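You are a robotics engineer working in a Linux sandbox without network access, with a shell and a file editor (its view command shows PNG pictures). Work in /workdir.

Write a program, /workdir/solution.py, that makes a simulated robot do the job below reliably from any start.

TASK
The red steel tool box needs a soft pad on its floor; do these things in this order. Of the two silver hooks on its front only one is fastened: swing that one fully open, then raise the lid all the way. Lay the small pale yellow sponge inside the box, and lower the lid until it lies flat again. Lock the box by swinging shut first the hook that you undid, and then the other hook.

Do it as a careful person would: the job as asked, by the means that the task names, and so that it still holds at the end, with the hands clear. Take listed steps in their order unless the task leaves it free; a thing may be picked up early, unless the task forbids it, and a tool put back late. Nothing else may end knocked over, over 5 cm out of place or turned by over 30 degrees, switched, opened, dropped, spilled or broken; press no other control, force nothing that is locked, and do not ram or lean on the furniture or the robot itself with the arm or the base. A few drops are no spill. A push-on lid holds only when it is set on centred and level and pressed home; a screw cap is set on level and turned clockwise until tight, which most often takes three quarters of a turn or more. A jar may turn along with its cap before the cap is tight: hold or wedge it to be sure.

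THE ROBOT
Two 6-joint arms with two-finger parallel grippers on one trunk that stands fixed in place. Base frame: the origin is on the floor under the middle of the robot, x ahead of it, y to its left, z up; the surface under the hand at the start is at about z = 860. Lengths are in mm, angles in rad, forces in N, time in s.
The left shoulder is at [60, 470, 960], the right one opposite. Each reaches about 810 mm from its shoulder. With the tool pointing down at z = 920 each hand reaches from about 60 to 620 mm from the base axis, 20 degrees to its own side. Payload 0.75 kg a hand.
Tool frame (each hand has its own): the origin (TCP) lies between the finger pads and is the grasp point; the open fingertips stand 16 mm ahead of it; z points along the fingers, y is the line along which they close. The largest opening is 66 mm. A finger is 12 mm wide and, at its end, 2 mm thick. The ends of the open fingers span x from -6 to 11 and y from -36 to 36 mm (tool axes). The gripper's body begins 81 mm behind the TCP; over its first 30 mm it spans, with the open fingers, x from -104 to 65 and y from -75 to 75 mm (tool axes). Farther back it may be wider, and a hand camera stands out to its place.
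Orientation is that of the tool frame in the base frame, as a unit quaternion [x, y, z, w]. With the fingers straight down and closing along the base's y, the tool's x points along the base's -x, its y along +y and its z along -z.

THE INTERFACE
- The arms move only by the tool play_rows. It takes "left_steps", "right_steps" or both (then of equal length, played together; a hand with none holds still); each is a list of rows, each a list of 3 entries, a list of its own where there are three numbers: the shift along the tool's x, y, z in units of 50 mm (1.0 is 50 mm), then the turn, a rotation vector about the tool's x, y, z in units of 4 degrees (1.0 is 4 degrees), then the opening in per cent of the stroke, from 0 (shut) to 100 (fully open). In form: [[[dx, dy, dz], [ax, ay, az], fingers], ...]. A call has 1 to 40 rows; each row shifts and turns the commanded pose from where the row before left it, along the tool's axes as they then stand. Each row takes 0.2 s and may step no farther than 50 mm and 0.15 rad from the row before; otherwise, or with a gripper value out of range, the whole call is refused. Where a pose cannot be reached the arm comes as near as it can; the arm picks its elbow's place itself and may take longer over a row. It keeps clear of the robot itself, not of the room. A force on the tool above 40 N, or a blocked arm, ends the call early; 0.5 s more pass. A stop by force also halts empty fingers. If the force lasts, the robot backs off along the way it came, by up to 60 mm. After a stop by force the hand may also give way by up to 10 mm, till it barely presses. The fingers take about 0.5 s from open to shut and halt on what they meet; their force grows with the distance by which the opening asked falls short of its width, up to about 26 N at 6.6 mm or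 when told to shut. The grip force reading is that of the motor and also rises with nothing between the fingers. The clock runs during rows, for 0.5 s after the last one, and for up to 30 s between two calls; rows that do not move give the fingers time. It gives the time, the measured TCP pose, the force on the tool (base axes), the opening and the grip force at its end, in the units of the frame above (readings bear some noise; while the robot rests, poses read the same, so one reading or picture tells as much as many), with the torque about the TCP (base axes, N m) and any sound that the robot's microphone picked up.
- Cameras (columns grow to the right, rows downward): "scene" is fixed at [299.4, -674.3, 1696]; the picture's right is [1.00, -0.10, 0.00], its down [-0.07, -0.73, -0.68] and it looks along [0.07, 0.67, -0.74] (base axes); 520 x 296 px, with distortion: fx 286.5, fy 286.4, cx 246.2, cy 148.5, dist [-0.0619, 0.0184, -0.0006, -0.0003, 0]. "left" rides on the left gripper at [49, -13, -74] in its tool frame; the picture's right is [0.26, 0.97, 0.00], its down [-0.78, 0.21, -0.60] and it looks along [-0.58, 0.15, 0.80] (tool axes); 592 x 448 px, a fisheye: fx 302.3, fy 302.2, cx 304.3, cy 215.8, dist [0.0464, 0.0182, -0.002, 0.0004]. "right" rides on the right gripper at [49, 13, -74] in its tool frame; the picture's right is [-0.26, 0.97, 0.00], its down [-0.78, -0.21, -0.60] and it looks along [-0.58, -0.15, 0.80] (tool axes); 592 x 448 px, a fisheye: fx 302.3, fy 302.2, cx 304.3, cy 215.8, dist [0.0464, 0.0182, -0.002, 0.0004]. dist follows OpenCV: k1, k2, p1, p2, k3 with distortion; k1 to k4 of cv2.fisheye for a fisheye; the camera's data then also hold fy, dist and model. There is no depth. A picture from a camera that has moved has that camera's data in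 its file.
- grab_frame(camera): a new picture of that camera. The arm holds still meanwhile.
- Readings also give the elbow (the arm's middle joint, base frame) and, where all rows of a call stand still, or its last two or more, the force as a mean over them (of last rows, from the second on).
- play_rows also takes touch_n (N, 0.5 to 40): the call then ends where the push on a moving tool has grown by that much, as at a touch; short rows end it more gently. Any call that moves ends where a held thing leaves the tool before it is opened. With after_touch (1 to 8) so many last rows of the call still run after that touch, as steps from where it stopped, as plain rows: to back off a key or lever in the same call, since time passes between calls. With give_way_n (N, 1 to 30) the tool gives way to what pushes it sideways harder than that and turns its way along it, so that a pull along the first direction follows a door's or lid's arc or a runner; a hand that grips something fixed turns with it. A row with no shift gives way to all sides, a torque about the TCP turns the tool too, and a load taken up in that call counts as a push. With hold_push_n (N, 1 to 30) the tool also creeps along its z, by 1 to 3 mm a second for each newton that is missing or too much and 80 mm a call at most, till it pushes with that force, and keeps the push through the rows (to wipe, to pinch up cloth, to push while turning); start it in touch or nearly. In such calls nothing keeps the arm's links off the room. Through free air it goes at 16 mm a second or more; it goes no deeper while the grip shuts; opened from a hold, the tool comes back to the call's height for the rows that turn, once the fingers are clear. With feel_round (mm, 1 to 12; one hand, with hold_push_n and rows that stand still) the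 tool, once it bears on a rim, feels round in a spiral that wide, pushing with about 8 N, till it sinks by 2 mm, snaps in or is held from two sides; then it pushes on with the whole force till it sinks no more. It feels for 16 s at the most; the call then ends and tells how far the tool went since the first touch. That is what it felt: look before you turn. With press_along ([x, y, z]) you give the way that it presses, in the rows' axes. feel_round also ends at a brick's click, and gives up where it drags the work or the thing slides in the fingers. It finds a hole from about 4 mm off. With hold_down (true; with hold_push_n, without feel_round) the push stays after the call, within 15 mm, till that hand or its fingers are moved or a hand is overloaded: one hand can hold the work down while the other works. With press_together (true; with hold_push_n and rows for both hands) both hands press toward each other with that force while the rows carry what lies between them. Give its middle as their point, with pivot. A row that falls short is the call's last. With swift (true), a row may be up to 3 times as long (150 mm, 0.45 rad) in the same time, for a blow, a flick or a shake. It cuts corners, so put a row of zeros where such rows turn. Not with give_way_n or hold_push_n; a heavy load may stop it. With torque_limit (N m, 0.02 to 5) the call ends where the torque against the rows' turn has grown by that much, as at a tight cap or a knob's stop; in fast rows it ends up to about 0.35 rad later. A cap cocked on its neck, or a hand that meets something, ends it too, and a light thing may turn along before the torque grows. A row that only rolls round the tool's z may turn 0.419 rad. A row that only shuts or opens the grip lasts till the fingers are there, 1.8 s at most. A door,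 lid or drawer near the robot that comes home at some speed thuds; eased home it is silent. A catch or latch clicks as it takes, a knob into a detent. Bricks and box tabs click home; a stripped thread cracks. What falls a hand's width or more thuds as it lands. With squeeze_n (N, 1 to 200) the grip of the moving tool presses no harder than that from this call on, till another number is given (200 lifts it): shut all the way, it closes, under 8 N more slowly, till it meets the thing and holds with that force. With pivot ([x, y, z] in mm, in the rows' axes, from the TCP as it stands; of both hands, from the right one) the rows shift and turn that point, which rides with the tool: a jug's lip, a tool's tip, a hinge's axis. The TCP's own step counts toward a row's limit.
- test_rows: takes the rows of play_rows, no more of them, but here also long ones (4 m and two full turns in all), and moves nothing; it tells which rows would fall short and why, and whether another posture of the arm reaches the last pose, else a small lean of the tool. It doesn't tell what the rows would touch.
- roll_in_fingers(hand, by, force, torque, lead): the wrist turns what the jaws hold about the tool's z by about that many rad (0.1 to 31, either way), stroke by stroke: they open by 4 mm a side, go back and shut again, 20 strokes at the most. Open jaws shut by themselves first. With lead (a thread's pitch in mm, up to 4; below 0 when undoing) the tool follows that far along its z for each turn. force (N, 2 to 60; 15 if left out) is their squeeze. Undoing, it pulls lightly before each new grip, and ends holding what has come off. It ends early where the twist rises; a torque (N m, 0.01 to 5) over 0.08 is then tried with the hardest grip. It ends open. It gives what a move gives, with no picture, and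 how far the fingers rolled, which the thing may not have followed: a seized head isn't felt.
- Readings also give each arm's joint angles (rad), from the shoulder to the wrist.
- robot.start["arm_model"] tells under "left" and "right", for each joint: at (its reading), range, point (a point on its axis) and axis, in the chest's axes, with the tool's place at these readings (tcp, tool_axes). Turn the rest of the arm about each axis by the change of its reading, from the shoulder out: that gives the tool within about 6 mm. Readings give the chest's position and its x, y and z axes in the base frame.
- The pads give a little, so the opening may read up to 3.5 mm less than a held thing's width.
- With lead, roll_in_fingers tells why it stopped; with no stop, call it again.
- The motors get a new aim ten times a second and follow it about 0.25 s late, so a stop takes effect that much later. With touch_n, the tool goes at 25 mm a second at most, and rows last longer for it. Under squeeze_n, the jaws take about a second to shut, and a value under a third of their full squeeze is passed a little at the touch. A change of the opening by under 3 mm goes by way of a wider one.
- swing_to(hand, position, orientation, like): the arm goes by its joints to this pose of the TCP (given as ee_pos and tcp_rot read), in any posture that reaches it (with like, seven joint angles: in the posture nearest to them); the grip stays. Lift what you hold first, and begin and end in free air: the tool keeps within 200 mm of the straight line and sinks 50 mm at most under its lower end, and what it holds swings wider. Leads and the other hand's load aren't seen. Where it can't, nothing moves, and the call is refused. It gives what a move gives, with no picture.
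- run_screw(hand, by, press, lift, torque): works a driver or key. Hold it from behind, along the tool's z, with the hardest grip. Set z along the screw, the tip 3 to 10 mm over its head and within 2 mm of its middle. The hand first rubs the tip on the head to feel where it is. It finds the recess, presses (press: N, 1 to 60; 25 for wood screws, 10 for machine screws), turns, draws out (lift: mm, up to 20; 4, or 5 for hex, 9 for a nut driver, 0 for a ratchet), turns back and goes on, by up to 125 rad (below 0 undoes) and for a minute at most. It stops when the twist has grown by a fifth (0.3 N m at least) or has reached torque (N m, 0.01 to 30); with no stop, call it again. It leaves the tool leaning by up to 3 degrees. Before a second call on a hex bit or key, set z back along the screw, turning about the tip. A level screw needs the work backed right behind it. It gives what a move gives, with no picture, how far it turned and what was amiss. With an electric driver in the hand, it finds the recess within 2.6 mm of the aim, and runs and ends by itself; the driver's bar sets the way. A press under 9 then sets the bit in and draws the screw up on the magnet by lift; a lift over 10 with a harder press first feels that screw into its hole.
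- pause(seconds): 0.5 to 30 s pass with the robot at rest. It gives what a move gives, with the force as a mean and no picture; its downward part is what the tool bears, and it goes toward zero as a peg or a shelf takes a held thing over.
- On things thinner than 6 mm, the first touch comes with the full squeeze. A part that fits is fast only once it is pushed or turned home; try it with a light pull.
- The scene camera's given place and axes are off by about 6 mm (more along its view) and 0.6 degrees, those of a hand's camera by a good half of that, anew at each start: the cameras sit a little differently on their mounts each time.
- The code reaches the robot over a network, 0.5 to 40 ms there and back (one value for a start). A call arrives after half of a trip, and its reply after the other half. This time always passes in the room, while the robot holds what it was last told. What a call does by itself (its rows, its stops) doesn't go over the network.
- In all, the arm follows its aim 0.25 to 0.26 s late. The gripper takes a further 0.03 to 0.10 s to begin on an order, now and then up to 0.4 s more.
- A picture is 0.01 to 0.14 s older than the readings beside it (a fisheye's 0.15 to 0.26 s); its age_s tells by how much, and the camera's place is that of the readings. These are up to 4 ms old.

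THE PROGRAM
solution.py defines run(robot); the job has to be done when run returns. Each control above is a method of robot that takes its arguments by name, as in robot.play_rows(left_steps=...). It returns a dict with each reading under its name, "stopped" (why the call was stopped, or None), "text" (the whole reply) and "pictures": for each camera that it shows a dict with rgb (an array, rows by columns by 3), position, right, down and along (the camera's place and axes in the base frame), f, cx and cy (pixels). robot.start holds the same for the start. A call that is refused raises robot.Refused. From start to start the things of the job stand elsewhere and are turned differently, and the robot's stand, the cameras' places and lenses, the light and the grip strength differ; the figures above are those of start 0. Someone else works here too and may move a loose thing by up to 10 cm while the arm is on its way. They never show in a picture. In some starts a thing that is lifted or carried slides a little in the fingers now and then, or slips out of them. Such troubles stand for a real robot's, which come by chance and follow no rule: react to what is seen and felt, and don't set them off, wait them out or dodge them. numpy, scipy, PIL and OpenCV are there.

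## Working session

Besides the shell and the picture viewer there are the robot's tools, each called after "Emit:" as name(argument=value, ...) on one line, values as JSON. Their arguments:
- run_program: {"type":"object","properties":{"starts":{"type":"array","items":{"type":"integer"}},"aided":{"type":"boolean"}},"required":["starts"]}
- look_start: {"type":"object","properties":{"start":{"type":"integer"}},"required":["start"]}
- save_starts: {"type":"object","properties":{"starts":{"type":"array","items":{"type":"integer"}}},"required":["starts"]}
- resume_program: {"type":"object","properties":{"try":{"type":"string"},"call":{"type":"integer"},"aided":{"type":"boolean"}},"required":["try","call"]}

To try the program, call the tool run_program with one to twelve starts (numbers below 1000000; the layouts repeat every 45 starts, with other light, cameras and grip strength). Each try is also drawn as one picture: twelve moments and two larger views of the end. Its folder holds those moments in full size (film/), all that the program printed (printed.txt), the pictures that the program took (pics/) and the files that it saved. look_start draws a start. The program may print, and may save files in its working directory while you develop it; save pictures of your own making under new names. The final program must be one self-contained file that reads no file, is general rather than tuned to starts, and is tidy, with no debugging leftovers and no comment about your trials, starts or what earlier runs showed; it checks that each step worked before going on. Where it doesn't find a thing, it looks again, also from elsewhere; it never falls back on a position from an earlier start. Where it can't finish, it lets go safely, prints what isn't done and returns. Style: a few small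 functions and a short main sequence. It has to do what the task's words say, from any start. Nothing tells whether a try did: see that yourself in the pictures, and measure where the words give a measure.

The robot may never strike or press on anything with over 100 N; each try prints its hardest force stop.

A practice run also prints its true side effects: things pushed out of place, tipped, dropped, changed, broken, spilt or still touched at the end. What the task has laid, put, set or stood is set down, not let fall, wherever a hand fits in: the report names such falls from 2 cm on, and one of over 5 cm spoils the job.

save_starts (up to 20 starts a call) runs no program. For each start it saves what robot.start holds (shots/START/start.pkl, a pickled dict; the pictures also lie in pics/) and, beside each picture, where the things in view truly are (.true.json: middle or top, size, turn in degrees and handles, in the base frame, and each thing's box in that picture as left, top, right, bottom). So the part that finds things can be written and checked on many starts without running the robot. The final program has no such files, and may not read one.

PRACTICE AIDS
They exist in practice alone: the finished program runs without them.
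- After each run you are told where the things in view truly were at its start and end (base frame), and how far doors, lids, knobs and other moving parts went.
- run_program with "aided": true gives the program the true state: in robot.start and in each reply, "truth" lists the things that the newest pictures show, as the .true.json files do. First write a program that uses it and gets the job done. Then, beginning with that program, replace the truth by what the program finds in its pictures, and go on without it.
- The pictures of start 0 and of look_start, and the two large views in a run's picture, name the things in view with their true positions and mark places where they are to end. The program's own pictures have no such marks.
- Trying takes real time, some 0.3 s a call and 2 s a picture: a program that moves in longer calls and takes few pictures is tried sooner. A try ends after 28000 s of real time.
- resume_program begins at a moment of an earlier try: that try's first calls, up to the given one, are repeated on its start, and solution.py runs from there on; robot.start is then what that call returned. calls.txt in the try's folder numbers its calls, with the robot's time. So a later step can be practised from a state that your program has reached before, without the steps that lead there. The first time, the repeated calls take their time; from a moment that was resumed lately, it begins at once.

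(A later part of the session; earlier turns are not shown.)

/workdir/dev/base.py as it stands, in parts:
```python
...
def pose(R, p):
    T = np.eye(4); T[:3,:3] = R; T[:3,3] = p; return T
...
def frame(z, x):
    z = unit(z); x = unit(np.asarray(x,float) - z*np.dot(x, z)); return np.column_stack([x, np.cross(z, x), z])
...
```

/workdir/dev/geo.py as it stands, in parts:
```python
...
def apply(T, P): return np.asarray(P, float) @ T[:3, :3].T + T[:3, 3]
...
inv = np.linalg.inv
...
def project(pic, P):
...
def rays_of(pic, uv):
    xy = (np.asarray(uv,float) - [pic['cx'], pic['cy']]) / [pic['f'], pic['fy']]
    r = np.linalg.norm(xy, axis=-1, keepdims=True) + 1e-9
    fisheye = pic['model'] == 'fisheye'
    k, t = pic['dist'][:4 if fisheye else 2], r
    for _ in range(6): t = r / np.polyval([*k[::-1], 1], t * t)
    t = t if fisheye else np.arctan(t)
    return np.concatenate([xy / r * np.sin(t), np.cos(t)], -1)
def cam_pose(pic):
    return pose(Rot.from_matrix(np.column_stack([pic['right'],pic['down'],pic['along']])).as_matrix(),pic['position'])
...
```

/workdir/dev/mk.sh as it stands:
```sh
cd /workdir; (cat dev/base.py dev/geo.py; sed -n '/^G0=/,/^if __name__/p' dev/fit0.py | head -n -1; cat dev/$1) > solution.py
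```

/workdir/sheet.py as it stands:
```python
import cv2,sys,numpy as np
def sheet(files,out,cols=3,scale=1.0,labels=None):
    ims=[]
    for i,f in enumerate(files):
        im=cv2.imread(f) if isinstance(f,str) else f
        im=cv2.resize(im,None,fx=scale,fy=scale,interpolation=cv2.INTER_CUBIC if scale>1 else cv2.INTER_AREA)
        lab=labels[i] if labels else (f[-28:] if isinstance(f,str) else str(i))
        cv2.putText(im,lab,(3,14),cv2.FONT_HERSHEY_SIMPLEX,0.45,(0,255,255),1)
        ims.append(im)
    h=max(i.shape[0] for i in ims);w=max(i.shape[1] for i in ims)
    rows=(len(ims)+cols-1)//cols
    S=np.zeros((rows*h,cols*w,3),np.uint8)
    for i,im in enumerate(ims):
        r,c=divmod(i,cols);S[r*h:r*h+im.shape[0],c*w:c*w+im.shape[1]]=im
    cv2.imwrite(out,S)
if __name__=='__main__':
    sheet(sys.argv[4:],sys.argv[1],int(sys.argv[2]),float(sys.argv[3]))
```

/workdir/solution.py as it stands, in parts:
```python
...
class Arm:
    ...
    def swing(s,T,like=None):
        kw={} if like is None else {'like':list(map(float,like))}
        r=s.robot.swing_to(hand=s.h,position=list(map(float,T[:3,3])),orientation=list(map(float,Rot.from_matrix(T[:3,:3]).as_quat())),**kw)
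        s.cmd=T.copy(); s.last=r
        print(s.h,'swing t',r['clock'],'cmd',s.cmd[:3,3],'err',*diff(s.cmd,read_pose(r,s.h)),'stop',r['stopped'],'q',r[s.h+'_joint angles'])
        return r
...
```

View /tmp/a.png

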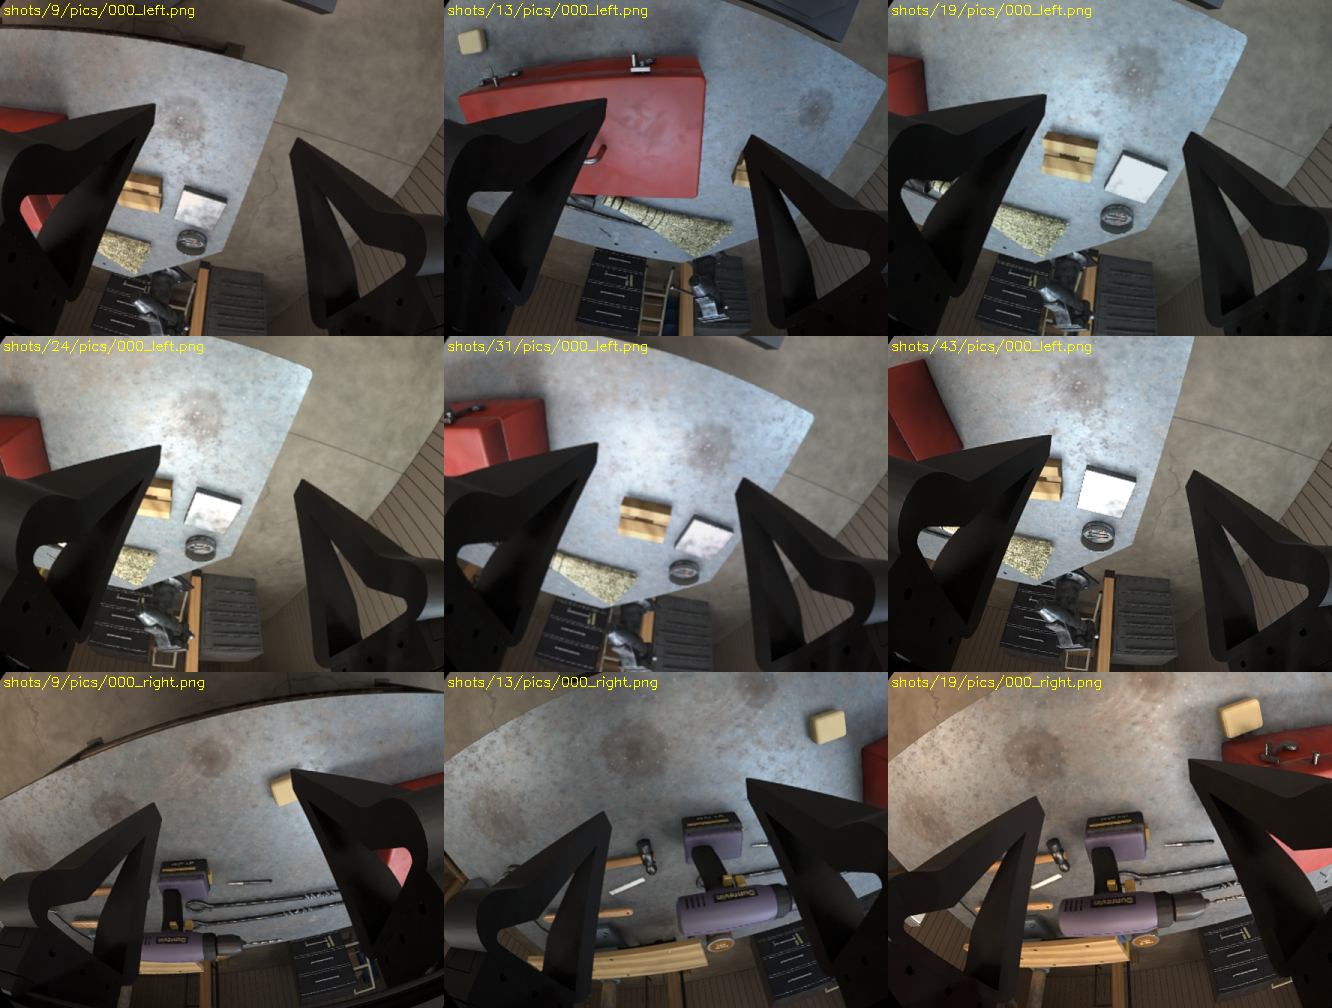

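Emit:
run_program(starts=[0], aided=true)

```text
start 0: the program ran to its end; ended at 13 s after 16 calls; force stops 0; side effects: none; picture: runs/009_start0/film.png
truly, at the start (base frame, mm): left tool box latch middle [383.0, 28.0, 974.0], turned to 0.0 degrees (shut 0.0, open 60.0); tool box lid middle [470.0, -103.0, 1017.0], turned to -0.0 degrees (shut 0.0, open 105.0); waxing sponge middle [350.0, -370.0, 874.0]; tool box middle [472.0, -103.0, 922.0], turned -100.0 degrees; right tool box latch middle [339.0, -231.0, 955.0], turned to 60.0 degrees (shut 0.0, open 60.0); steel bench block middle [530.0, 470.0, 870.0], turned -97.0 degrees; wooden vee block middle [515.0, 330.0, 876.0], turned -86.0 degrees
truly, at the end (base frame, mm): left tool box latch middle [383.0, 28.0, 974.0], turned to 0.0 degrees (shut 0.0, open 60.0); tool box lid middle [470.0, -103.0, 1017.0], turned to -0.0 degrees (shut 0.0, open 105.0); waxing sponge middle [350.0, -370.0, 874.0]; tool box middle [472.0, -103.0, 922.0], turned -100.0 degrees; right tool box latch middle [339.0, -231.0, 955.0], turned to 60.0 degrees (shut 0.0, open 60.0); drill chuck middle [527.0, -531.0, 1058.0], turned to 0.0 degrees (shut 0.0, open 360.0); drill trigger middle [517.0, -607.0, 1015.0], slid to -0.0 (shut 0.0, open 8.0); drill direction switch middle [509.0, -629.0, 1024.0], slid to 5.0 (shut -5.0, open 5.0); cordless drill middle [514.0, -630.0, 998.0], turned 82.0 degrees; drill battery release latch middle [522.0, -568.0, 886.0], turned to -0.0 degrees (shut 0.0, open 14.0); drill battery middle [514.0, -624.0, 884.0], turned 82.0 degrees; wooden vee block middle [515.0, 330.0, 876.0], turned -86.0 degrees; centre punch middle [595.0, -485.0, 865.0], turned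 -102.0 degrees
truly, parts that move: left tool box latch turns from 0 (shut) to 60 (open) degrees: 0 at the start, 0 to 0 on the way, 0 at the end; tool box lid turns from 0 (shut) to 105 (open) degrees: -0 at the start, -0 to -0 on the way, -0 at the end; right tool box latch turns from 0 (shut) to 60 (open) degrees: 60 at the start, 60 to 60 on the way, 60 at the end; drill chuck turns from 0 (shut) to 360 (open) degrees: 0 at the start, 0 to 0 on the way, 0 at the end; drill trigger slides from 0 (shut) to 8 (open) mm: -0 at the start, -0 to -0 on the way, -0 at the end; drill direction switch slides from -5 (shut) to 5 (open) mm: 5 at the start, 5 to 5 on the way, 5 at the end; drill battery release latch turns from 0 (shut) to 14 (open) degrees: -0 at the start, -0 to -0 on the way, -0 at the end
left swing t 2.0 cmd [ 250.  120. 1230.] err [  5.7  -3.1 -10.6] [1.49 1.15 0.05] stop None q [0.693, -0.339, 0.0, 1.847, 1.126, 0.951, -1.227]
right swing t 4.3 cmd [ 250. -120. 1230.] err [  4.1   4.7 -11.8] [-1.85  1.23  0.47] stop None q [0.735, -0.293, 0.0, 1.7, 0.867, 1.056, -1.004]
left swing t 6.8 cmd [ 230.  130. 1150.] err [ 0.1  0.2 -4.5] [ 0.46  0.57 -0.23] stop None q [1.103, 0.131, 0.0, 1.115, 0.007, 1.908, 1.101]
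left swing t 8.7 cmd [ 230.  130. 1150.] err [ 0.6  0.7 -4.6] [0.81 0.32 0.4 ] stop None q [1.105, 0.133, 0.0, 1.114, -0.002, 1.911, -0.461]
right swing t 10.5 cmd [ 300. -470. 1160.] err [  4.    1.4 -10.1] [0.11 1.95 0.57] stop None q [0.005, -0.316, 0.0, 1.595, 0.002, 1.895, -0.007]
left swing t 12.6 cmd [ 250.  230. 1160.] err [ 3.1 -4.8 -9.2] [1.49 1.15 0.34] stop None q [0.904, -0.094, 0.0, 1.374, -0.002, 1.894, -2.234]
160 250 every row is in reach
100 250 every row is in reach
160 100 every row is in reach
100 100 every row is in reach
160 0 every row is in reach
100 0 every row is in reach
```

```bash
cd /workdir; ls runs/009_start0/pics; python3 - <<'E'
import pickle,cv2,numpy as np
from sheet import sheet
log=pickle.load(open('runs/009_start0/log.pkl','rb'))
ims=[np.ascontiguousarray((255*(r['pictures'][h]['rgb'][...,::-1]/255.)**0.6).astype(np.uint8)) for t,h,r in log]
sheet(ims,'/tmp/a.png',2,1)
E
```

```text
000_left.json
000_left.png
000_right.json
000_right.png
000_scene.json
000_scene.png
003_right.json
003_right.png
006_right.json
006_right.png
008_right.json
008_right.png
012_left.json
012_left.png
```

View /tmp/a.png

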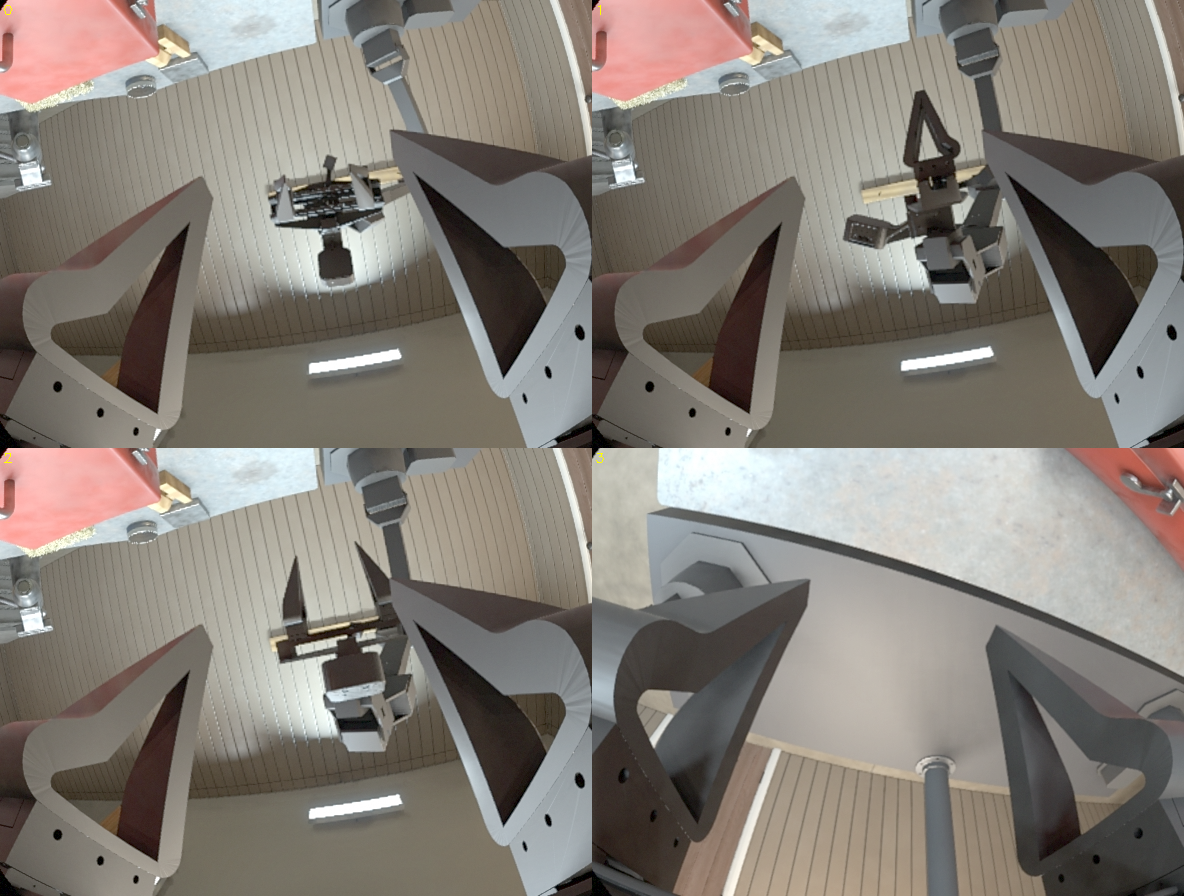

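```bash
cd /workdir; cat > /tmp/g.py <<'E'
import sys; sys.path.insert(0,'/workdir/dev')
from fit0 import *
from base import frame
log=pickle.load(open('runs/009_start0/log.pkl','rb'))
ims=[]
tools=[pose(frame([0,-1,-0.3],[0,0,-1]),[255.7,117,1219.4]),pose(frame([0,0,-1],[-1,0,0]),[230,130,1145.5]),pose(frame([0,0,-1],[0,1,0]),[230.6,130.7,1145.5])]
for i,(t,h,r) in enumerate(log[:3]):
    pic=r['pictures'][h]; C=cam_pose(pic); T=inv(C)@tools[i]
    S=3; im=cv2.resize((255*(pic['rgb'][...,::-1]/255.)**0.6).astype(np.uint8),None,fx=S,fy=S,interpolation=cv2.INTER_CUBIC)
    f={0:lambda a,b:(a,b,-90),1:lambda a,b:(a,0,b-100),2:lambda a,b:(0,a,b-100)}[i]
    g=np.arange(-125,126,25)
    for a in g:
        for P in ([f(a,b) for b in g],[f(b,a) for b in g]):
            uv=(project(pic,apply(T,P))+.5)*S
            cv2.polylines(im,[uv.astype(np.int32)],False,(0,0,255) if a==0 else (0,255,0),1)
    ims.append(im[250:1000,680:1330])
sheet(ims,'/tmp/a.png',3,0.9)
pic=log[3][2]['pictures']['left']; C=cam_pose(pic)
for uv in ((345,318),(350,440),(58,64),(590,228),(300,115),(160,290),(545,355)):
    d=C[:3,:3]@rays_of(pic,np.array(uv,float)); print(uv,[(C[:3,3]+d*(z-C[2,3])/d[2]).round() for z in (860,835,1000)])
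E
python3 /tmp/g.py
```

```text
(345, 318) [array([-208.,   19.,  860.]), array([-243.,    4.,  835.]), array([ -11.,  102., 1000.])]
(350, 440) [array([-1385.,  -468.,   860.]), array([-1501.,  -516.,   835.]), array([-736., -197., 1000.])]
(58, 64) [array([192., 570., 860.]), array([185., 593., 835.]), array([ 235.,  441., 1000.])]
(590, 228) [array([ 166., -388.,  860.]), array([ 156., -431.,  835.]), array([ 219., -148., 1000.])]
(300, 115) [array([183., 220., 860.]), array([175., 219., 835.]), array([ 230.,  226., 1000.])]
(160, 290) [array([-245.,  416.,  860.]), array([-282.,  429.,  835.]), array([ -34.,  347., 1000.])]
(545, 355) [array([-317., -782.,  860.]), array([-359., -852.,  835.]), array([ -78., -390., 1000.])]
```

View /tmp/a.png

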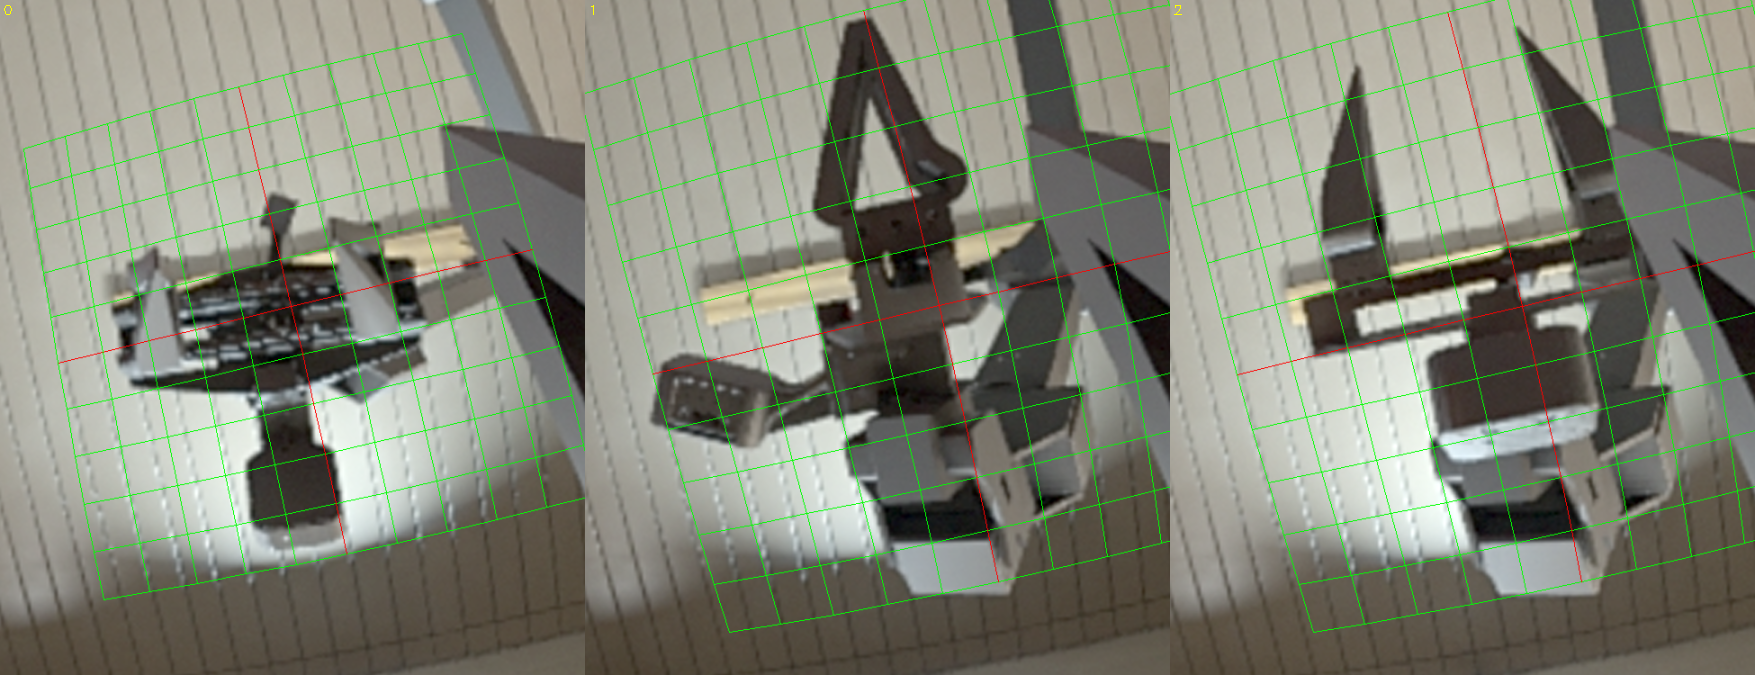

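```bash
cd /workdir
mkdir -p src; cat > src/1_geometry.py <<'E'
"""Unhook and open the red tool box, lay the sponge inside, close the box and hook it again.

Every contact is aimed by fitting a model of the box to a hand camera's picture. Where a part of the
box is out of the arms' reach, the box is slid closer by its handle and put back at the end.
Lengths are in mm and angles in degrees; poses are 4x4 matrices, or arrays of them.
"""
import itertools

import cv2
import numpy as np
from numpy.linalg import inv, norm
from scipy.ndimage import map_coordinates
from scipy.optimize import minimize
from scipy.spatial import ConvexHull
from scipy.spatial.transform import Rotation

TABLE = 860


class Trouble(Exception):
    """A step did not have the effect that it should have."""


# ---------------------------------------------------------------- geometry

def shift(*xyz):
    """Translation by a vector, or by three coordinates."""
    v = np.asarray(xyz[0]) if len(xyz) == 1 else np.stack(np.broadcast_arrays(*xyz), -1)
    T = np.tile(np.eye(4), v.shape[:-1] + (1, 1))
    T[..., :3, 3] = v
    return T


def turn(axis, degrees):
    i, j = {"x": (1, 2), "y": (2, 0), "z": (0, 1)}[axis]
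    a = np.radians(degrees)
    T = np.tile(np.eye(4), np.shape(a) + (1, 1))
    T[..., i, i], T[..., i, j], T[..., j, i], T[..., j, j] = np.cos(a), -np.sin(a), np.sin(a), np.cos(a)
    return T


def pose(rotation, position=(0, 0, 0)):
    T = shift(position)
    T[..., :3, :3] = rotation
    return T


def spin(degrees):
    """Rotation matrix of a rotation vector."""
    return Rotation.from_rotvec(degrees, degrees=True).as_matrix()


def spin_of(T):
    return Rotation.from_matrix(T[..., :3, :3]).as_rotvec(degrees=True)


def apply(T, points):
    return np.asarray(points, float) @ np.swapaxes(T[..., :3, :3], -1, -2) + T[..., None, :3, 3]


def unit(v):
    return v / (norm(v, axis=-1, keepdims=True) + 1e-12)


def angle(y, x):
    return np.degrees(np.arctan2(y, x))


def on_table(x, y, yaw):
    return shift(x, y, TABLE) @ turn("z", yaw)


def combinations(*values):
    """Every combination of the values, as one column for each argument."""
    return np.array(list(itertools.product(*values)), float).T[..., None]


class Solid:
    """A convex solid, with the colour that it has in pictures."""

    def __init__(self, points, colour=None):
        hull = ConvexHull(points)
        self.points, self.colour = hull.points[hull.vertices], colour
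        self.planes = np.unique(hull.equations.round(5), axis=0)

    def gap(self, points):
        return (points @ self.planes[:, :3].T + self.planes[:, 3]).max(-1)

    def ray_lengths(self, eye, rays):
        slopes = rays @ self.planes[:, :3].T
        lengths = -(self.planes[:, :3] @ eye + self.planes[:, 3]) / np.where(abs(slopes) < 1e-9, 1e-9, slopes)
        entry = np.where(slopes < 0, lengths, 0).max(1)
        return np.where(entry < np.where(slopes >= 0, lengths, np.inf).min(1), entry, np.inf)

    def outline(self, eye, spacing):
        """Points along the outline as seen from the eye, and the outline's direction there."""
        gaps = self.planes[:, :3] @ eye + self.planes[:, 3]
        if gaps.max() < 1:
            return np.zeros((0, 3)), np.zeros((0, 3))
        ahead, sights = -self.planes[gaps.argmax(), :3], self.points - eye
        ring = self.points[ConvexHull(sights @ across(ahead).T / (sights @ ahead)[:, None]).vertices]
        sides = np.roll(ring, -1, 0) - ring
        counts = (norm(sides, axis=1) / spacing + 0.7).astype(int)
        side = np.repeat(np.arange(len(ring)), counts)
        along = np.concatenate([(np.arange(n) + 0.5) / max(n, 1) for n in counts])
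        return ring[side] + sides[side] * along[:, None], unit(sides[side])


def across(direction):
    first = unit(np.cross(direction, [0.3, 0.5, 0.8]))
    return np.array([first, np.cross(unit(direction), first)])


def block(x, y, z, colour=None, rounding=0):
    signs = np.array(list(itertools.product((-1, 1), repeat=3)))
    corners = np.array(list(itertools.product(x, y, z))) - rounding * signs
    return Solid(np.concatenate([corners + rounding * signs * unit(d) for d in signs[1:] + 1]), colour)


def rod(start, end, radius, colour):
    t = np.arange(12) * np.pi / 6
    ring = radius * np.column_stack([np.cos(t), np.sin(t)]) @ across(np.subtract(end, start))
    return Solid(np.concatenate([ring + start, ring + end]), colour)


E
cat > src/2_models.py <<'E'
# ---------------------------------------------------------------- the things
# Box frame: origin under the middle of the box, x from its left hook to its right one, y to its back.

LID_OPEN, HOOK_OPEN = 105, 60
HOOK_X, HOOK_Z, PIN_Y, PIN_Z, HANDLE_Z = (-120, 120), 85, -114.3, 140.8, 200.5
TAB = block((7.5, 11), (-125, -109), (44, 63), "metal")
DISC = rod((0, -109, 0), (0, -103.2, 0), 12, "metal")
HOOK = [block((5.6, 13), (-109, -103.2), (0, 67.4), "metal"),
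        block((-12, 13), (-109, -103.2), (60.6, 68.4), "metal"), TAB]
SHELL = block((-200, 200), (-100, 100), (0, 167), "red", 6)
BODY = block((-200, 200), (-100, 100), (0, 122), "red", 6)
LID = block((-200, 200), (-100, 100), (118, 167), "red", 6)
LID_FITTINGS = ([rod((-48, 0, HANDLE_Z), (48, 0, HANDLE_Z), 4.3, "metal")]
                + [block((x - 13, x + 13), (-9, 9), (167, 209), "unknown") for x in (-60, 60)]
                + [rod((x, -115.2, PIN_Z), (x, -113.4, PIN_Z), 5.9, "metal") for x in HOOK_X]
                + [rod((x, -114, PIN_Z), (x, -100, PIN_Z), 3.3, "metal") for x in HOOK_X])
SPONGE = block((-32.5, 32.5), (-22.5, 22.5), (0, 28), "yellow", 5)


def lid_frame(degrees):
    return shift(0, 102, 120) @ turn("x", -np.asarray(degrees)) @ shift(0, -102, -120)


def hook_frame(index, degrees):
    return shift(HOOK_X[index], 0, HOOK_Z) @ turn("y", degrees)


class Box:
    """What is known of the box; a hook whose angle is not known has None."""

    def __init__(self, place):
        self.pose, self.lid, self.hooks = place, 0, [None, None]

    def parts(self):
        lid = lid_frame(self.lid)
        parts = [(BODY, np.eye(4)), (LID, lid)] if self.lid else [(SHELL, lid)]
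        parts += [(solid, lid) for solid in LID_FITTINGS]
        for index, degrees in enumerate(self.hooks):
            solids = [DISC] if degrees is None else [DISC] + HOOK
            parts += [(solid, hook_frame(index, degrees or 0)) for solid in solids]
        return parts


# ---------------------------------------------------------------- the hand, in the tool frame

STROKE = 66
FINGER = [Solid([(-2, -1.5, 17), (11, -1.5, 17), (11, 3, 17), (-2, 3, 17), (-28, 0, -60), (-28, 32, -60),
                 (-10, -1, -10), (19, -1, -25), (19, 19, -25), (25, 0, -60), (25, 32, -60)], "unknown"),
          Solid([(x, y, z) for x, z in ((18, -33), (26, -42), (31, -50), (31, -58), (26, -85), (-25, -85), (-22, -40))
                 for y in (0, 34)], "unknown")]
FINGER_EDGES = [((-0.57, -0.33, 15.15), (-17.52, 4.1, -35), 14), ((1.4, -0.33, 15.15), (5.3, -0.33, 15.15), 4),
                ((9.53, 1.3, 14), (16.75, 15.1, -20), 14)]


def finger_frames(opening):
    return [np.diag([1, side, 1, 1.0]) @ shift(0, opening / 2, 0) for side in (1, -1)]


def camera_mount(side):
    axes = [[0.256 * side, -0.7753, -0.5773], [0.9667, 0.2055 * side, 0.1527 * side], [0, -0.5971, 0.8022]]
    return pose(Rotation.from_matrix(axes).as_matrix(), (49, -13 * side, -74))


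E
cat > src/3_vision.py <<'E'
# ---------------------------------------------------------------- pictures

class View:
    """A picture, the pose of its camera, and the fingers that stand in it."""

    def __init__(self, picture, camera=None, fingers=()):
        self.picture, self.fingers = picture, list(fingers)
        axes = np.column_stack([picture["right"], picture["down"], picture["along"]])
        self.camera = pose(Rotation.from_matrix(axes).as_matrix(), picture["position"]) if camera is None else camera
        self.fisheye = picture["model"] == "fisheye"
        self.lens = [*picture["dist"][:4 if self.fisheye else 2][::-1], 1]
        self.focal, self.centre = [picture["f"], picture["fy"]], [picture["cx"], picture["cy"]]
        self.rgb = cv2.GaussianBlur(picture["rgb"].astype(np.float32), (0, 0), 0.6)
        red, green, blue = cv2.split(self.rgb)
        self.redness = (red - green - abs(green - blue)) / (red + 20)
        self.yellowness = (green - blue - 0.5 * abs(red - green)) / (green + 20)

    def project(self, points):
        """Pixels of points that are given in the camera's frame."""
        radius = norm(points[..., :2], axis=-1, keepdims=True) + 1e-9
        t = np.arctan2(radius, points[..., 2:])
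        t = t if self.fisheye else np.tan(np.minimum(t, 1))
        return points[..., :2] / radius * t * np.polyval(self.lens, t * t) * self.focal + self.centre

    def rays(self, pixels):
        xy = (pixels - self.centre) / self.focal
        radius = t = norm(xy, axis=-1, keepdims=True) + 1e-9
        for _ in range(6):
            t = radius / np.polyval(self.lens, t * t)
        t = t if self.fisheye else np.arctan(t)
        return np.concatenate([xy / radius * np.sin(t), np.cos(t)], -1)

    def pixels(self, points):
        return self.project(apply(inv(self.camera), points))

    def on_plane(self, pixels, height):
        rays = self.rays(pixels) @ self.camera[:3, :3].T
        return self.camera[:3, 3] + rays * (height - self.camera[2, 3]) / np.minimum(rays[..., 2:], -1e-3)

    def shows(self, pixels):
        """Which pixels lie in the picture and clear of the fingers."""
        shown = (pixels > 4).all(-1) & (pixels < np.array(self.rgb.shape[1::-1]) - 5).all(-1)
        if self.fingers:
            shown &= (first_hits(self.fingers, self.rays(pixels.reshape(-1, 2))) < 0).reshape(shown.shape)
        return shown

    def normals(self, points, directions):
        tangents = unit(self.project(points + 0.1 * directions) - self.project(points))
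        return tangents[:, ::-1] * [1, -1]


def sample(image, pixels):
    return map_coordinates(image, [pixels[..., 1], pixels[..., 0]], order=1, mode="nearest")


def first_hits(parts, rays):
    """For each ray from the camera, the index of the part that it meets first, or -1."""
    lengths = np.array([solid.ray_lengths(inv(T)[:3, 3], rays @ T[:3, :3]) for solid, T in parts])
    return np.where(np.isfinite(lengths.min(0)), lengths.argmin(0), -1)


def find_steps(image, fine_image, pixels, normals, reach):
    """Where the image drops along each normal, and by how much; the fine image places the drop exactly."""
    offsets = np.arange(-reach - 2, reach + 2.1, 0.5)
    line = pixels[:, None] + offsets[:, None] * normals[:, None]
    coarse, fine, offsets = sample(image, line), sample(fine_image, line), offsets[3:-3]
    drops, slopes = coarse[:, :-6] - coarse[:, 6:], fine[:, 2:-4] - fine[:, 4:-2]
    best = np.argmax(np.minimum(drops, 0.3) * (1 - 0.5 * (offsets / reach) ** 2) + 0.2 * drops, 1)
    near = np.clip(best[:, None] + np.arange(-4, 5), 0, len(offsets) - 1)
    weights = np.maximum(np.take_along_axis(slopes, near, 1), 1e-3) ** 2
    found = pixels + normals * np.average(offsets[near], 1, weights)[:, None]
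    return found, drops[np.arange(len(best)), best]


def fit_edges(view, edges, images, least_step, spread, centre, reaches):
    """The small motion about a centre that lays a model's edges on the picture's, and which edges then agree."""
    def motion(x):
        return pose(spin(x[3:]), centre + x[:3]) @ shift(-centre)

    def misses(x):
        return ((view.project(apply(motion(x), points)) - found) * normals).sum(1)

    x, stiffness, agree = np.zeros(6), np.repeat(spread, 3) ** -2.0, np.zeros(0, bool)
    for reach in reaches:
        points, normals = edges(motion(x), reach)
        if len(points) < 10:
            continue
        found, steps = find_steps(*images, view.project(points), normals, reach)
        points, scale = apply(inv(motion(x)), points), max(reach / 4, 0.8)
        for _ in range(4):
            miss = misses(x)
            slopes = np.array([misses(x + 0.01 * e) - miss for e in np.eye(6)]) / 0.01
            weighted = slopes * (steps > least_step) / (9 * (scale ** 2 + miss ** 2))
            x = x - np.linalg.solve(weighted @ slopes.T + np.diag(stiffness), weighted @ miss + stiffness * x)
        agree = (steps > least_step) & (abs(misses(x)) < 1.5)
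    return motion(x), agree


def fit_mount(view, mount):
    """The true place of a hand camera, from the edges of the open fingers in its picture."""
    def edges(motion, _):
        points, normals = [], []
        for frame, (start, end, count) in itertools.product(finger_frames(STROKE), FINGER_EDGES):
            T, line = motion @ inv(mount) @ frame, np.linspace(start, end, count + 1)[1:]
            inner = np.column_stack([np.full(count, 3), np.ones(count), np.minimum(line[:, 2] - 3, 12)])
            line, inner = apply(T, line), apply(T, inner)
            normal = view.normals(line, unit(line[-1] - line[0]))
            outward = ((view.project(line) - view.project(inner)) * normal).sum(1, keepdims=True)
            points, normals = points + [line], normals + [normal * np.sign(outward)]
        return np.concatenate(points), np.concatenate(normals)

    grey = view.rgb.mean(2)
    motion, agree = fit_edges(view, edges, (-0.3 * np.log(grey + 25), -grey), 0.09, (4, 0.3), np.zeros(3),
                              (25, 15, 8, 5, 3, 3))
    return mount @ inv(motion), agree.mean()


def fit_box(view, box, spread, centre, reaches):
    """The pose of the box near the one expected, and which of its visible edges agree with the picture."""
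    expected = inv(view.camera) @ box.pose

    def edges(motion, reach):
        parts = [(solid, motion @ expected @ T) for solid, T in box.parts()]
        outlines = [(i, T, *solid.outline(inv(T)[:3, 3], 6 if solid.colour == "red" else 2))
                    for i, (solid, T) in enumerate(parts)
                    if solid.colour == "red" or solid.colour == "metal" and reach < 10]
        owners = np.concatenate([np.full(len(p), i) for i, _, p, _ in outlines])
        points = np.concatenate([apply(T, p) for _, T, p, _ in outlines])
        normals = view.normals(points, np.concatenate([d @ T[:3, :3].T for _, T, _, d in outlines]))
        pixels, scene = view.project(points), parts + view.fingers
        colours = np.array([solid.colour for solid, _ in scene] + ["none"])
        inner, rim, beside, outer = [first_hits(scene, view.rays(pixels + d * normals)) for d in (-2, -0.3, 0.3, 2)]
        red = colours[owners] == "red"
        backdrop = np.where(red, "none", "red")
        clean = ((rim == owners) & (colours[inner] == colours[owners]) & (colours[beside] == backdrop)
                 & (colours[outer] == backdrop) & view.shows(pixels))
        return points[clean], (normals * np.where(red, 1, -1)[:, None])[clean]

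    images = view.redness, view.rgb[..., 0] - view.rgb[..., 1]
    motion, agree = fit_edges(view, edges, images, 0.12, spread, centre, reaches)
    return view.camera @ motion @ expected, agree


E
cat > src/4_arm.py <<'E'
# ---------------------------------------------------------------- the arms

UPPER_ARM, FOREARM, HAND_LENGTH = 305.9, 300, 199.7
JOINT_LOW, JOINT_HIGH = np.array([[-175, -92, 0, -175, 0, -175], [175, 81, 166, 175, 126, 175]])


def links(side, joints):
    """Frames at the elbow, the wrist and the tool; side is 1 for the left arm and -1 for the right one."""
    waist, shoulder, elbow, roll, pitch, twist = np.moveaxis(joints, -1, 0)
    E = shift(60, 470 * side, 960) @ turn("z", waist) @ turn("y", shoulder) @ shift(0, 0, UPPER_ARM)
    W = E @ turn("y", elbow) @ shift(0, 0, FOREARM)
    return E, W, W @ turn("z", roll) @ turn("y", pitch) @ turn("z", twist) @ shift(0, 0, HAND_LENGTH)


def joints_for(side, tool):
    """The joint angles for a pose of the tool, and the wrist's distance from the shoulder."""
    x, y, z = np.moveaxis(tool[..., :3, 3] - HAND_LENGTH * tool[..., :3, 2] - [60, 470 * side, 960], -1, 0)
    reach = norm([x, y, z], axis=0)
    bend = np.arccos(np.clip((reach ** 2 - UPPER_ARM ** 2 - FOREARM ** 2) / (2 * UPPER_ARM * FOREARM), -1, 1))
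    shoulder = angle(np.hypot(x, y), z) - angle(FOREARM * np.sin(bend), UPPER_ARM + FOREARM * np.cos(bend))
    hand = turn("y", -shoulder - np.degrees(bend)) @ turn("z", -angle(y, x)) @ tool
    return np.stack([angle(y, x), shoulder, np.degrees(bend), angle(hand[..., 1, 2], hand[..., 0, 2]),
                     angle(norm(hand[..., :2, 2], axis=-1), hand[..., 2, 2]),
                     angle(hand[..., 2, 1], -hand[..., 2, 0])], -1), reach


def softness(side, joints):
    """How far each joint sags under the arm's weight, and how far friction holds it back."""
    level = turn("z", -joints[0])
    upper, fore, hand = [(level @ T)[:2, 2] for T in links(side, joints)]
    load, twist = 0.89 * upper[0] + 0.32 * fore[0] + 0.23 * hand[0], -0.54 * fore[0] * hand[1]
    sag = [0, 0.43 + load, 0.21 + 0.14 * fore[0] + 0.12 * hand[0], twist, 0.1, 0]
    return np.array(sag), np.array([0.21, 0.6 + 0.57 * abs(load), 0.51, 0.13 + abs(twist), 0.26, 0.23])


def between(start, end, step):
    """Poses on the straight way from start to end, one for each row."""
    rotation, offset = spin_of(inv(start) @ end), end[:3, 3] - start[:3, 3]
    count = int(max(norm(offset) / step, norm(rotation) / min(step / 3, 4))) + 1
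    t = np.arange(1, count + 1)[:, None] / count
    return pose(start[:3, :3] @ spin(t * rotation), start[:3, 3] + t * offset)


class Arm:
    """One arm. Its poses are those of the true hand, which sits a little askew to the readings."""

    def __init__(self, robot, name):
        self.robot, self.name, self.side = robot, name, 1 if name == "left" else -1
        self.skew, self.mount, self.opening = np.eye(4), camera_mount(self.side), STROKE
        self.note(robot.start)
        self.aim, self.heading = self.reading, np.zeros(6)

    def note(self, reply):
        rotation = Rotation.from_quat(reply[self.name + "_tcp_rot"]).as_matrix()
        self.reading, self.width = pose(rotation, reply[self.name + "_ee_pos"]), reply[self.name + "_gripper_width"]

    @property
    def pose(self):
        return self.reading @ self.skew

    def view(self):
        picture = self.robot.grab_frame(camera=self.name)["pictures"][self.name]
        fingers = [(solid, inv(self.mount) @ T) for T in finger_frames(self.width) for solid in FINGER]
        return View(picture, self.pose @ self.mount, fingers)

    def play(self, aims, **options):
        """Send the aims as rows, and one more that stands still."""
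        for first in range(0, len(aims), 39):
            part = np.array([self.aim, *aims[first:first + 39]])
            steps = inv(part[:-1]) @ part[1:]
            rows = [[(step[:3, 3] / 50).tolist(), (spin_of(step) / 4).tolist(), 100 * self.opening / STROKE]
                    for step in [*steps, np.eye(4)]]
            reply = self.robot.play_rows(**{self.name + "_steps": rows}, **options)
            self.note(reply)
            self.aim = self.reading if reply["stopped"] else part[-1]
            if reply["stopped"]:
                raise Trouble(f"the {self.name} arm was stopped: {reply['stopped']}")

    def follow(self, postures):
        """Go through the postures, aiming each joint beyond its sag and its friction."""
        last, aims = joints_for(self.side, self.reading)[0], [self.aim]
        for joints in postures:
            self.heading, last = np.clip(self.heading + (joints - last) / 0.08, -1, 1), joints
            sag, friction = softness(self.side, joints)
            aim = links(self.side, np.clip(joints - sag + friction * self.heading, JOINT_LOW, JOINT_HIGH))[2]
            aims += list(between(aims[-1], aim, 45, 8))
        self.play(aims[1:])

    def move(self, poses, step=8):
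        """Go through the poses in straight lines, by a step a row."""
        poses = np.concatenate([[self.pose], np.reshape(poses, (-1, 4, 4))])
        way = np.concatenate([between(a, b, step, min(step / 3, 4)) for a, b in zip(poses, poses[1:])])
        self.follow(joints_for(self.side, way @ inv(self.skew))[0])

    def travel(self, goal, height):
        """Go to a pose by the joints, with the shoulder drawn back so that the hand passes above a height."""
        ends = joints_for(self.side, np.array([self.reading, goal @ inv(self.skew)]))[0]
        raised = np.linspace(*ends, 12)[:, None] - np.arange(0, 60, 2)[:, None] * np.eye(6)[1]
        lowest = apply(links(self.side, raised)[2], HAND_BALLS[:, :3])[..., 2].min(-1)
        route = [ends[0], *raised[np.arange(12), np.minimum(lowest, height).argmax(1)], ends[1]]
        self.follow(np.concatenate([np.linspace(a, b, int(abs((b - a) / JOINT_STEPS).max()) + 2)[1:]
                                    for a, b in zip(route, route[1:])]))

    def grip(self, opening, force=200):
        self.opening = opening
        self.play([self.aim] * (5 if force < 200 else 2), squeeze_n=force)
        return self.width


E
python3 - <<'E'
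import re
s=open('/workdir/src/4_arm.py').read()
s=s.replace('''def between(start, end, step):
    """Poses on the straight way from start to end, one for each row."""''','''def between(start, end, step, turn_step):
    """Poses on the straight way from start to end, no more than a step apart."""''').replace("norm(rotation) / min(step / 3, 4)","norm(rotation) / turn_step")
s=s.replace("\n\n\ndef links","\nJOINT_STEPS = np.array([3, 2.5, 3, 6, 5, 7])\n\n\ndef links",1)
open('/workdir/src/4_arm.py','w').write(s)
s=open('/workdir/src/2_models.py').read()
s=s.replace('''

def finger_frames''','''HAND_BALLS = np.array(  # x, y, z, radius: the finger roots, the rail, the two cameras and the wrist
    [(x, y, -50, 8) for x in (-14, 18) for y in (-18, 18)] + [(x, y, -22, 4) for x in (-9, 13) for y in (-12, 12)]
    + [(x, y, -95, 15) for x in (-15, 10) for y in range(-62, 63, 25)]
    + [(52, -13, -80, 14), (52, 13, -80, 14), (-88, 0, -120, 28), (-50, 0, -120, 18)]
    + [(-5, 0, z, 36) for z in (-140, -170, -200)] + [(4.4, 0, 13, 2)], float)


def finger_frames''',1)
open('/workdir/src/2_models.py','w').write(s)
E
cat > dev/s1.py <<'E'
import pickle
def park_pose(side):
    return shift(190,380*side,1270)@turn('z',-45*side)@turn('y',145)
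def run(robot):
    out={}
    for n in ('left','right'):
        a=Arm(robot,n); a.travel(park_pose(a.side),1120); d=inv(park_pose(a.side))@a.pose
        print(n,d[:3,3].round(1),spin_of(d).round(1),joints_for(a.side,a.reading)[0].round())
        out[n]=(a.reading,a.view().picture,robot.start['pictures'][n])
    r=robot.grab_frame(camera='scene'); out['scene']=r['pictures']['scene']; out['truth']=robot.start['truth']+r['truth']
    pickle.dump(out,open('survey.pkl','wb'))
E
cat src/[1-4]*.py dev/s1.py > solution.py; python3 -c "
from solution import *
for side in (1,-1):
    T=park_pose(side); q,D=joints_for(side,T); print(q,D,abs(links(side,q)[2]-T).max(),softness(side,q))
print(turn('y',180)[:3,:3].round())
"
```

```text
[-10.41298902 -31.74980932  76.38962483 -19.6557736  104.54046508
  24.33437214] 476.19858927592145 2.842170943040401e-14 (array([0.        , 0.29512664, 0.36503533, 0.12354033, 0.1       ,
       0.        ]), array([0.21      , 0.67687782, 0.51      , 0.25354033, 0.26      ,
       0.23      ]))
[ 10.41298902 -31.74980932  76.38962483  19.6557736  104.54046508
 -24.33437214] 476.19858927592145 2.842170943040401e-14 (array([ 0.        ,  0.29512664,  0.36503533, -0.12354033,  0.1       ,
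        0.        ]), array([0.21      , 0.67687782, 0.51      , 0.25354033, 0.26      ,
       0.23      ]))
[[-1.  0.  0.]
 [ 0.  1.  0.]
 [-0.  0. -1.]]
```

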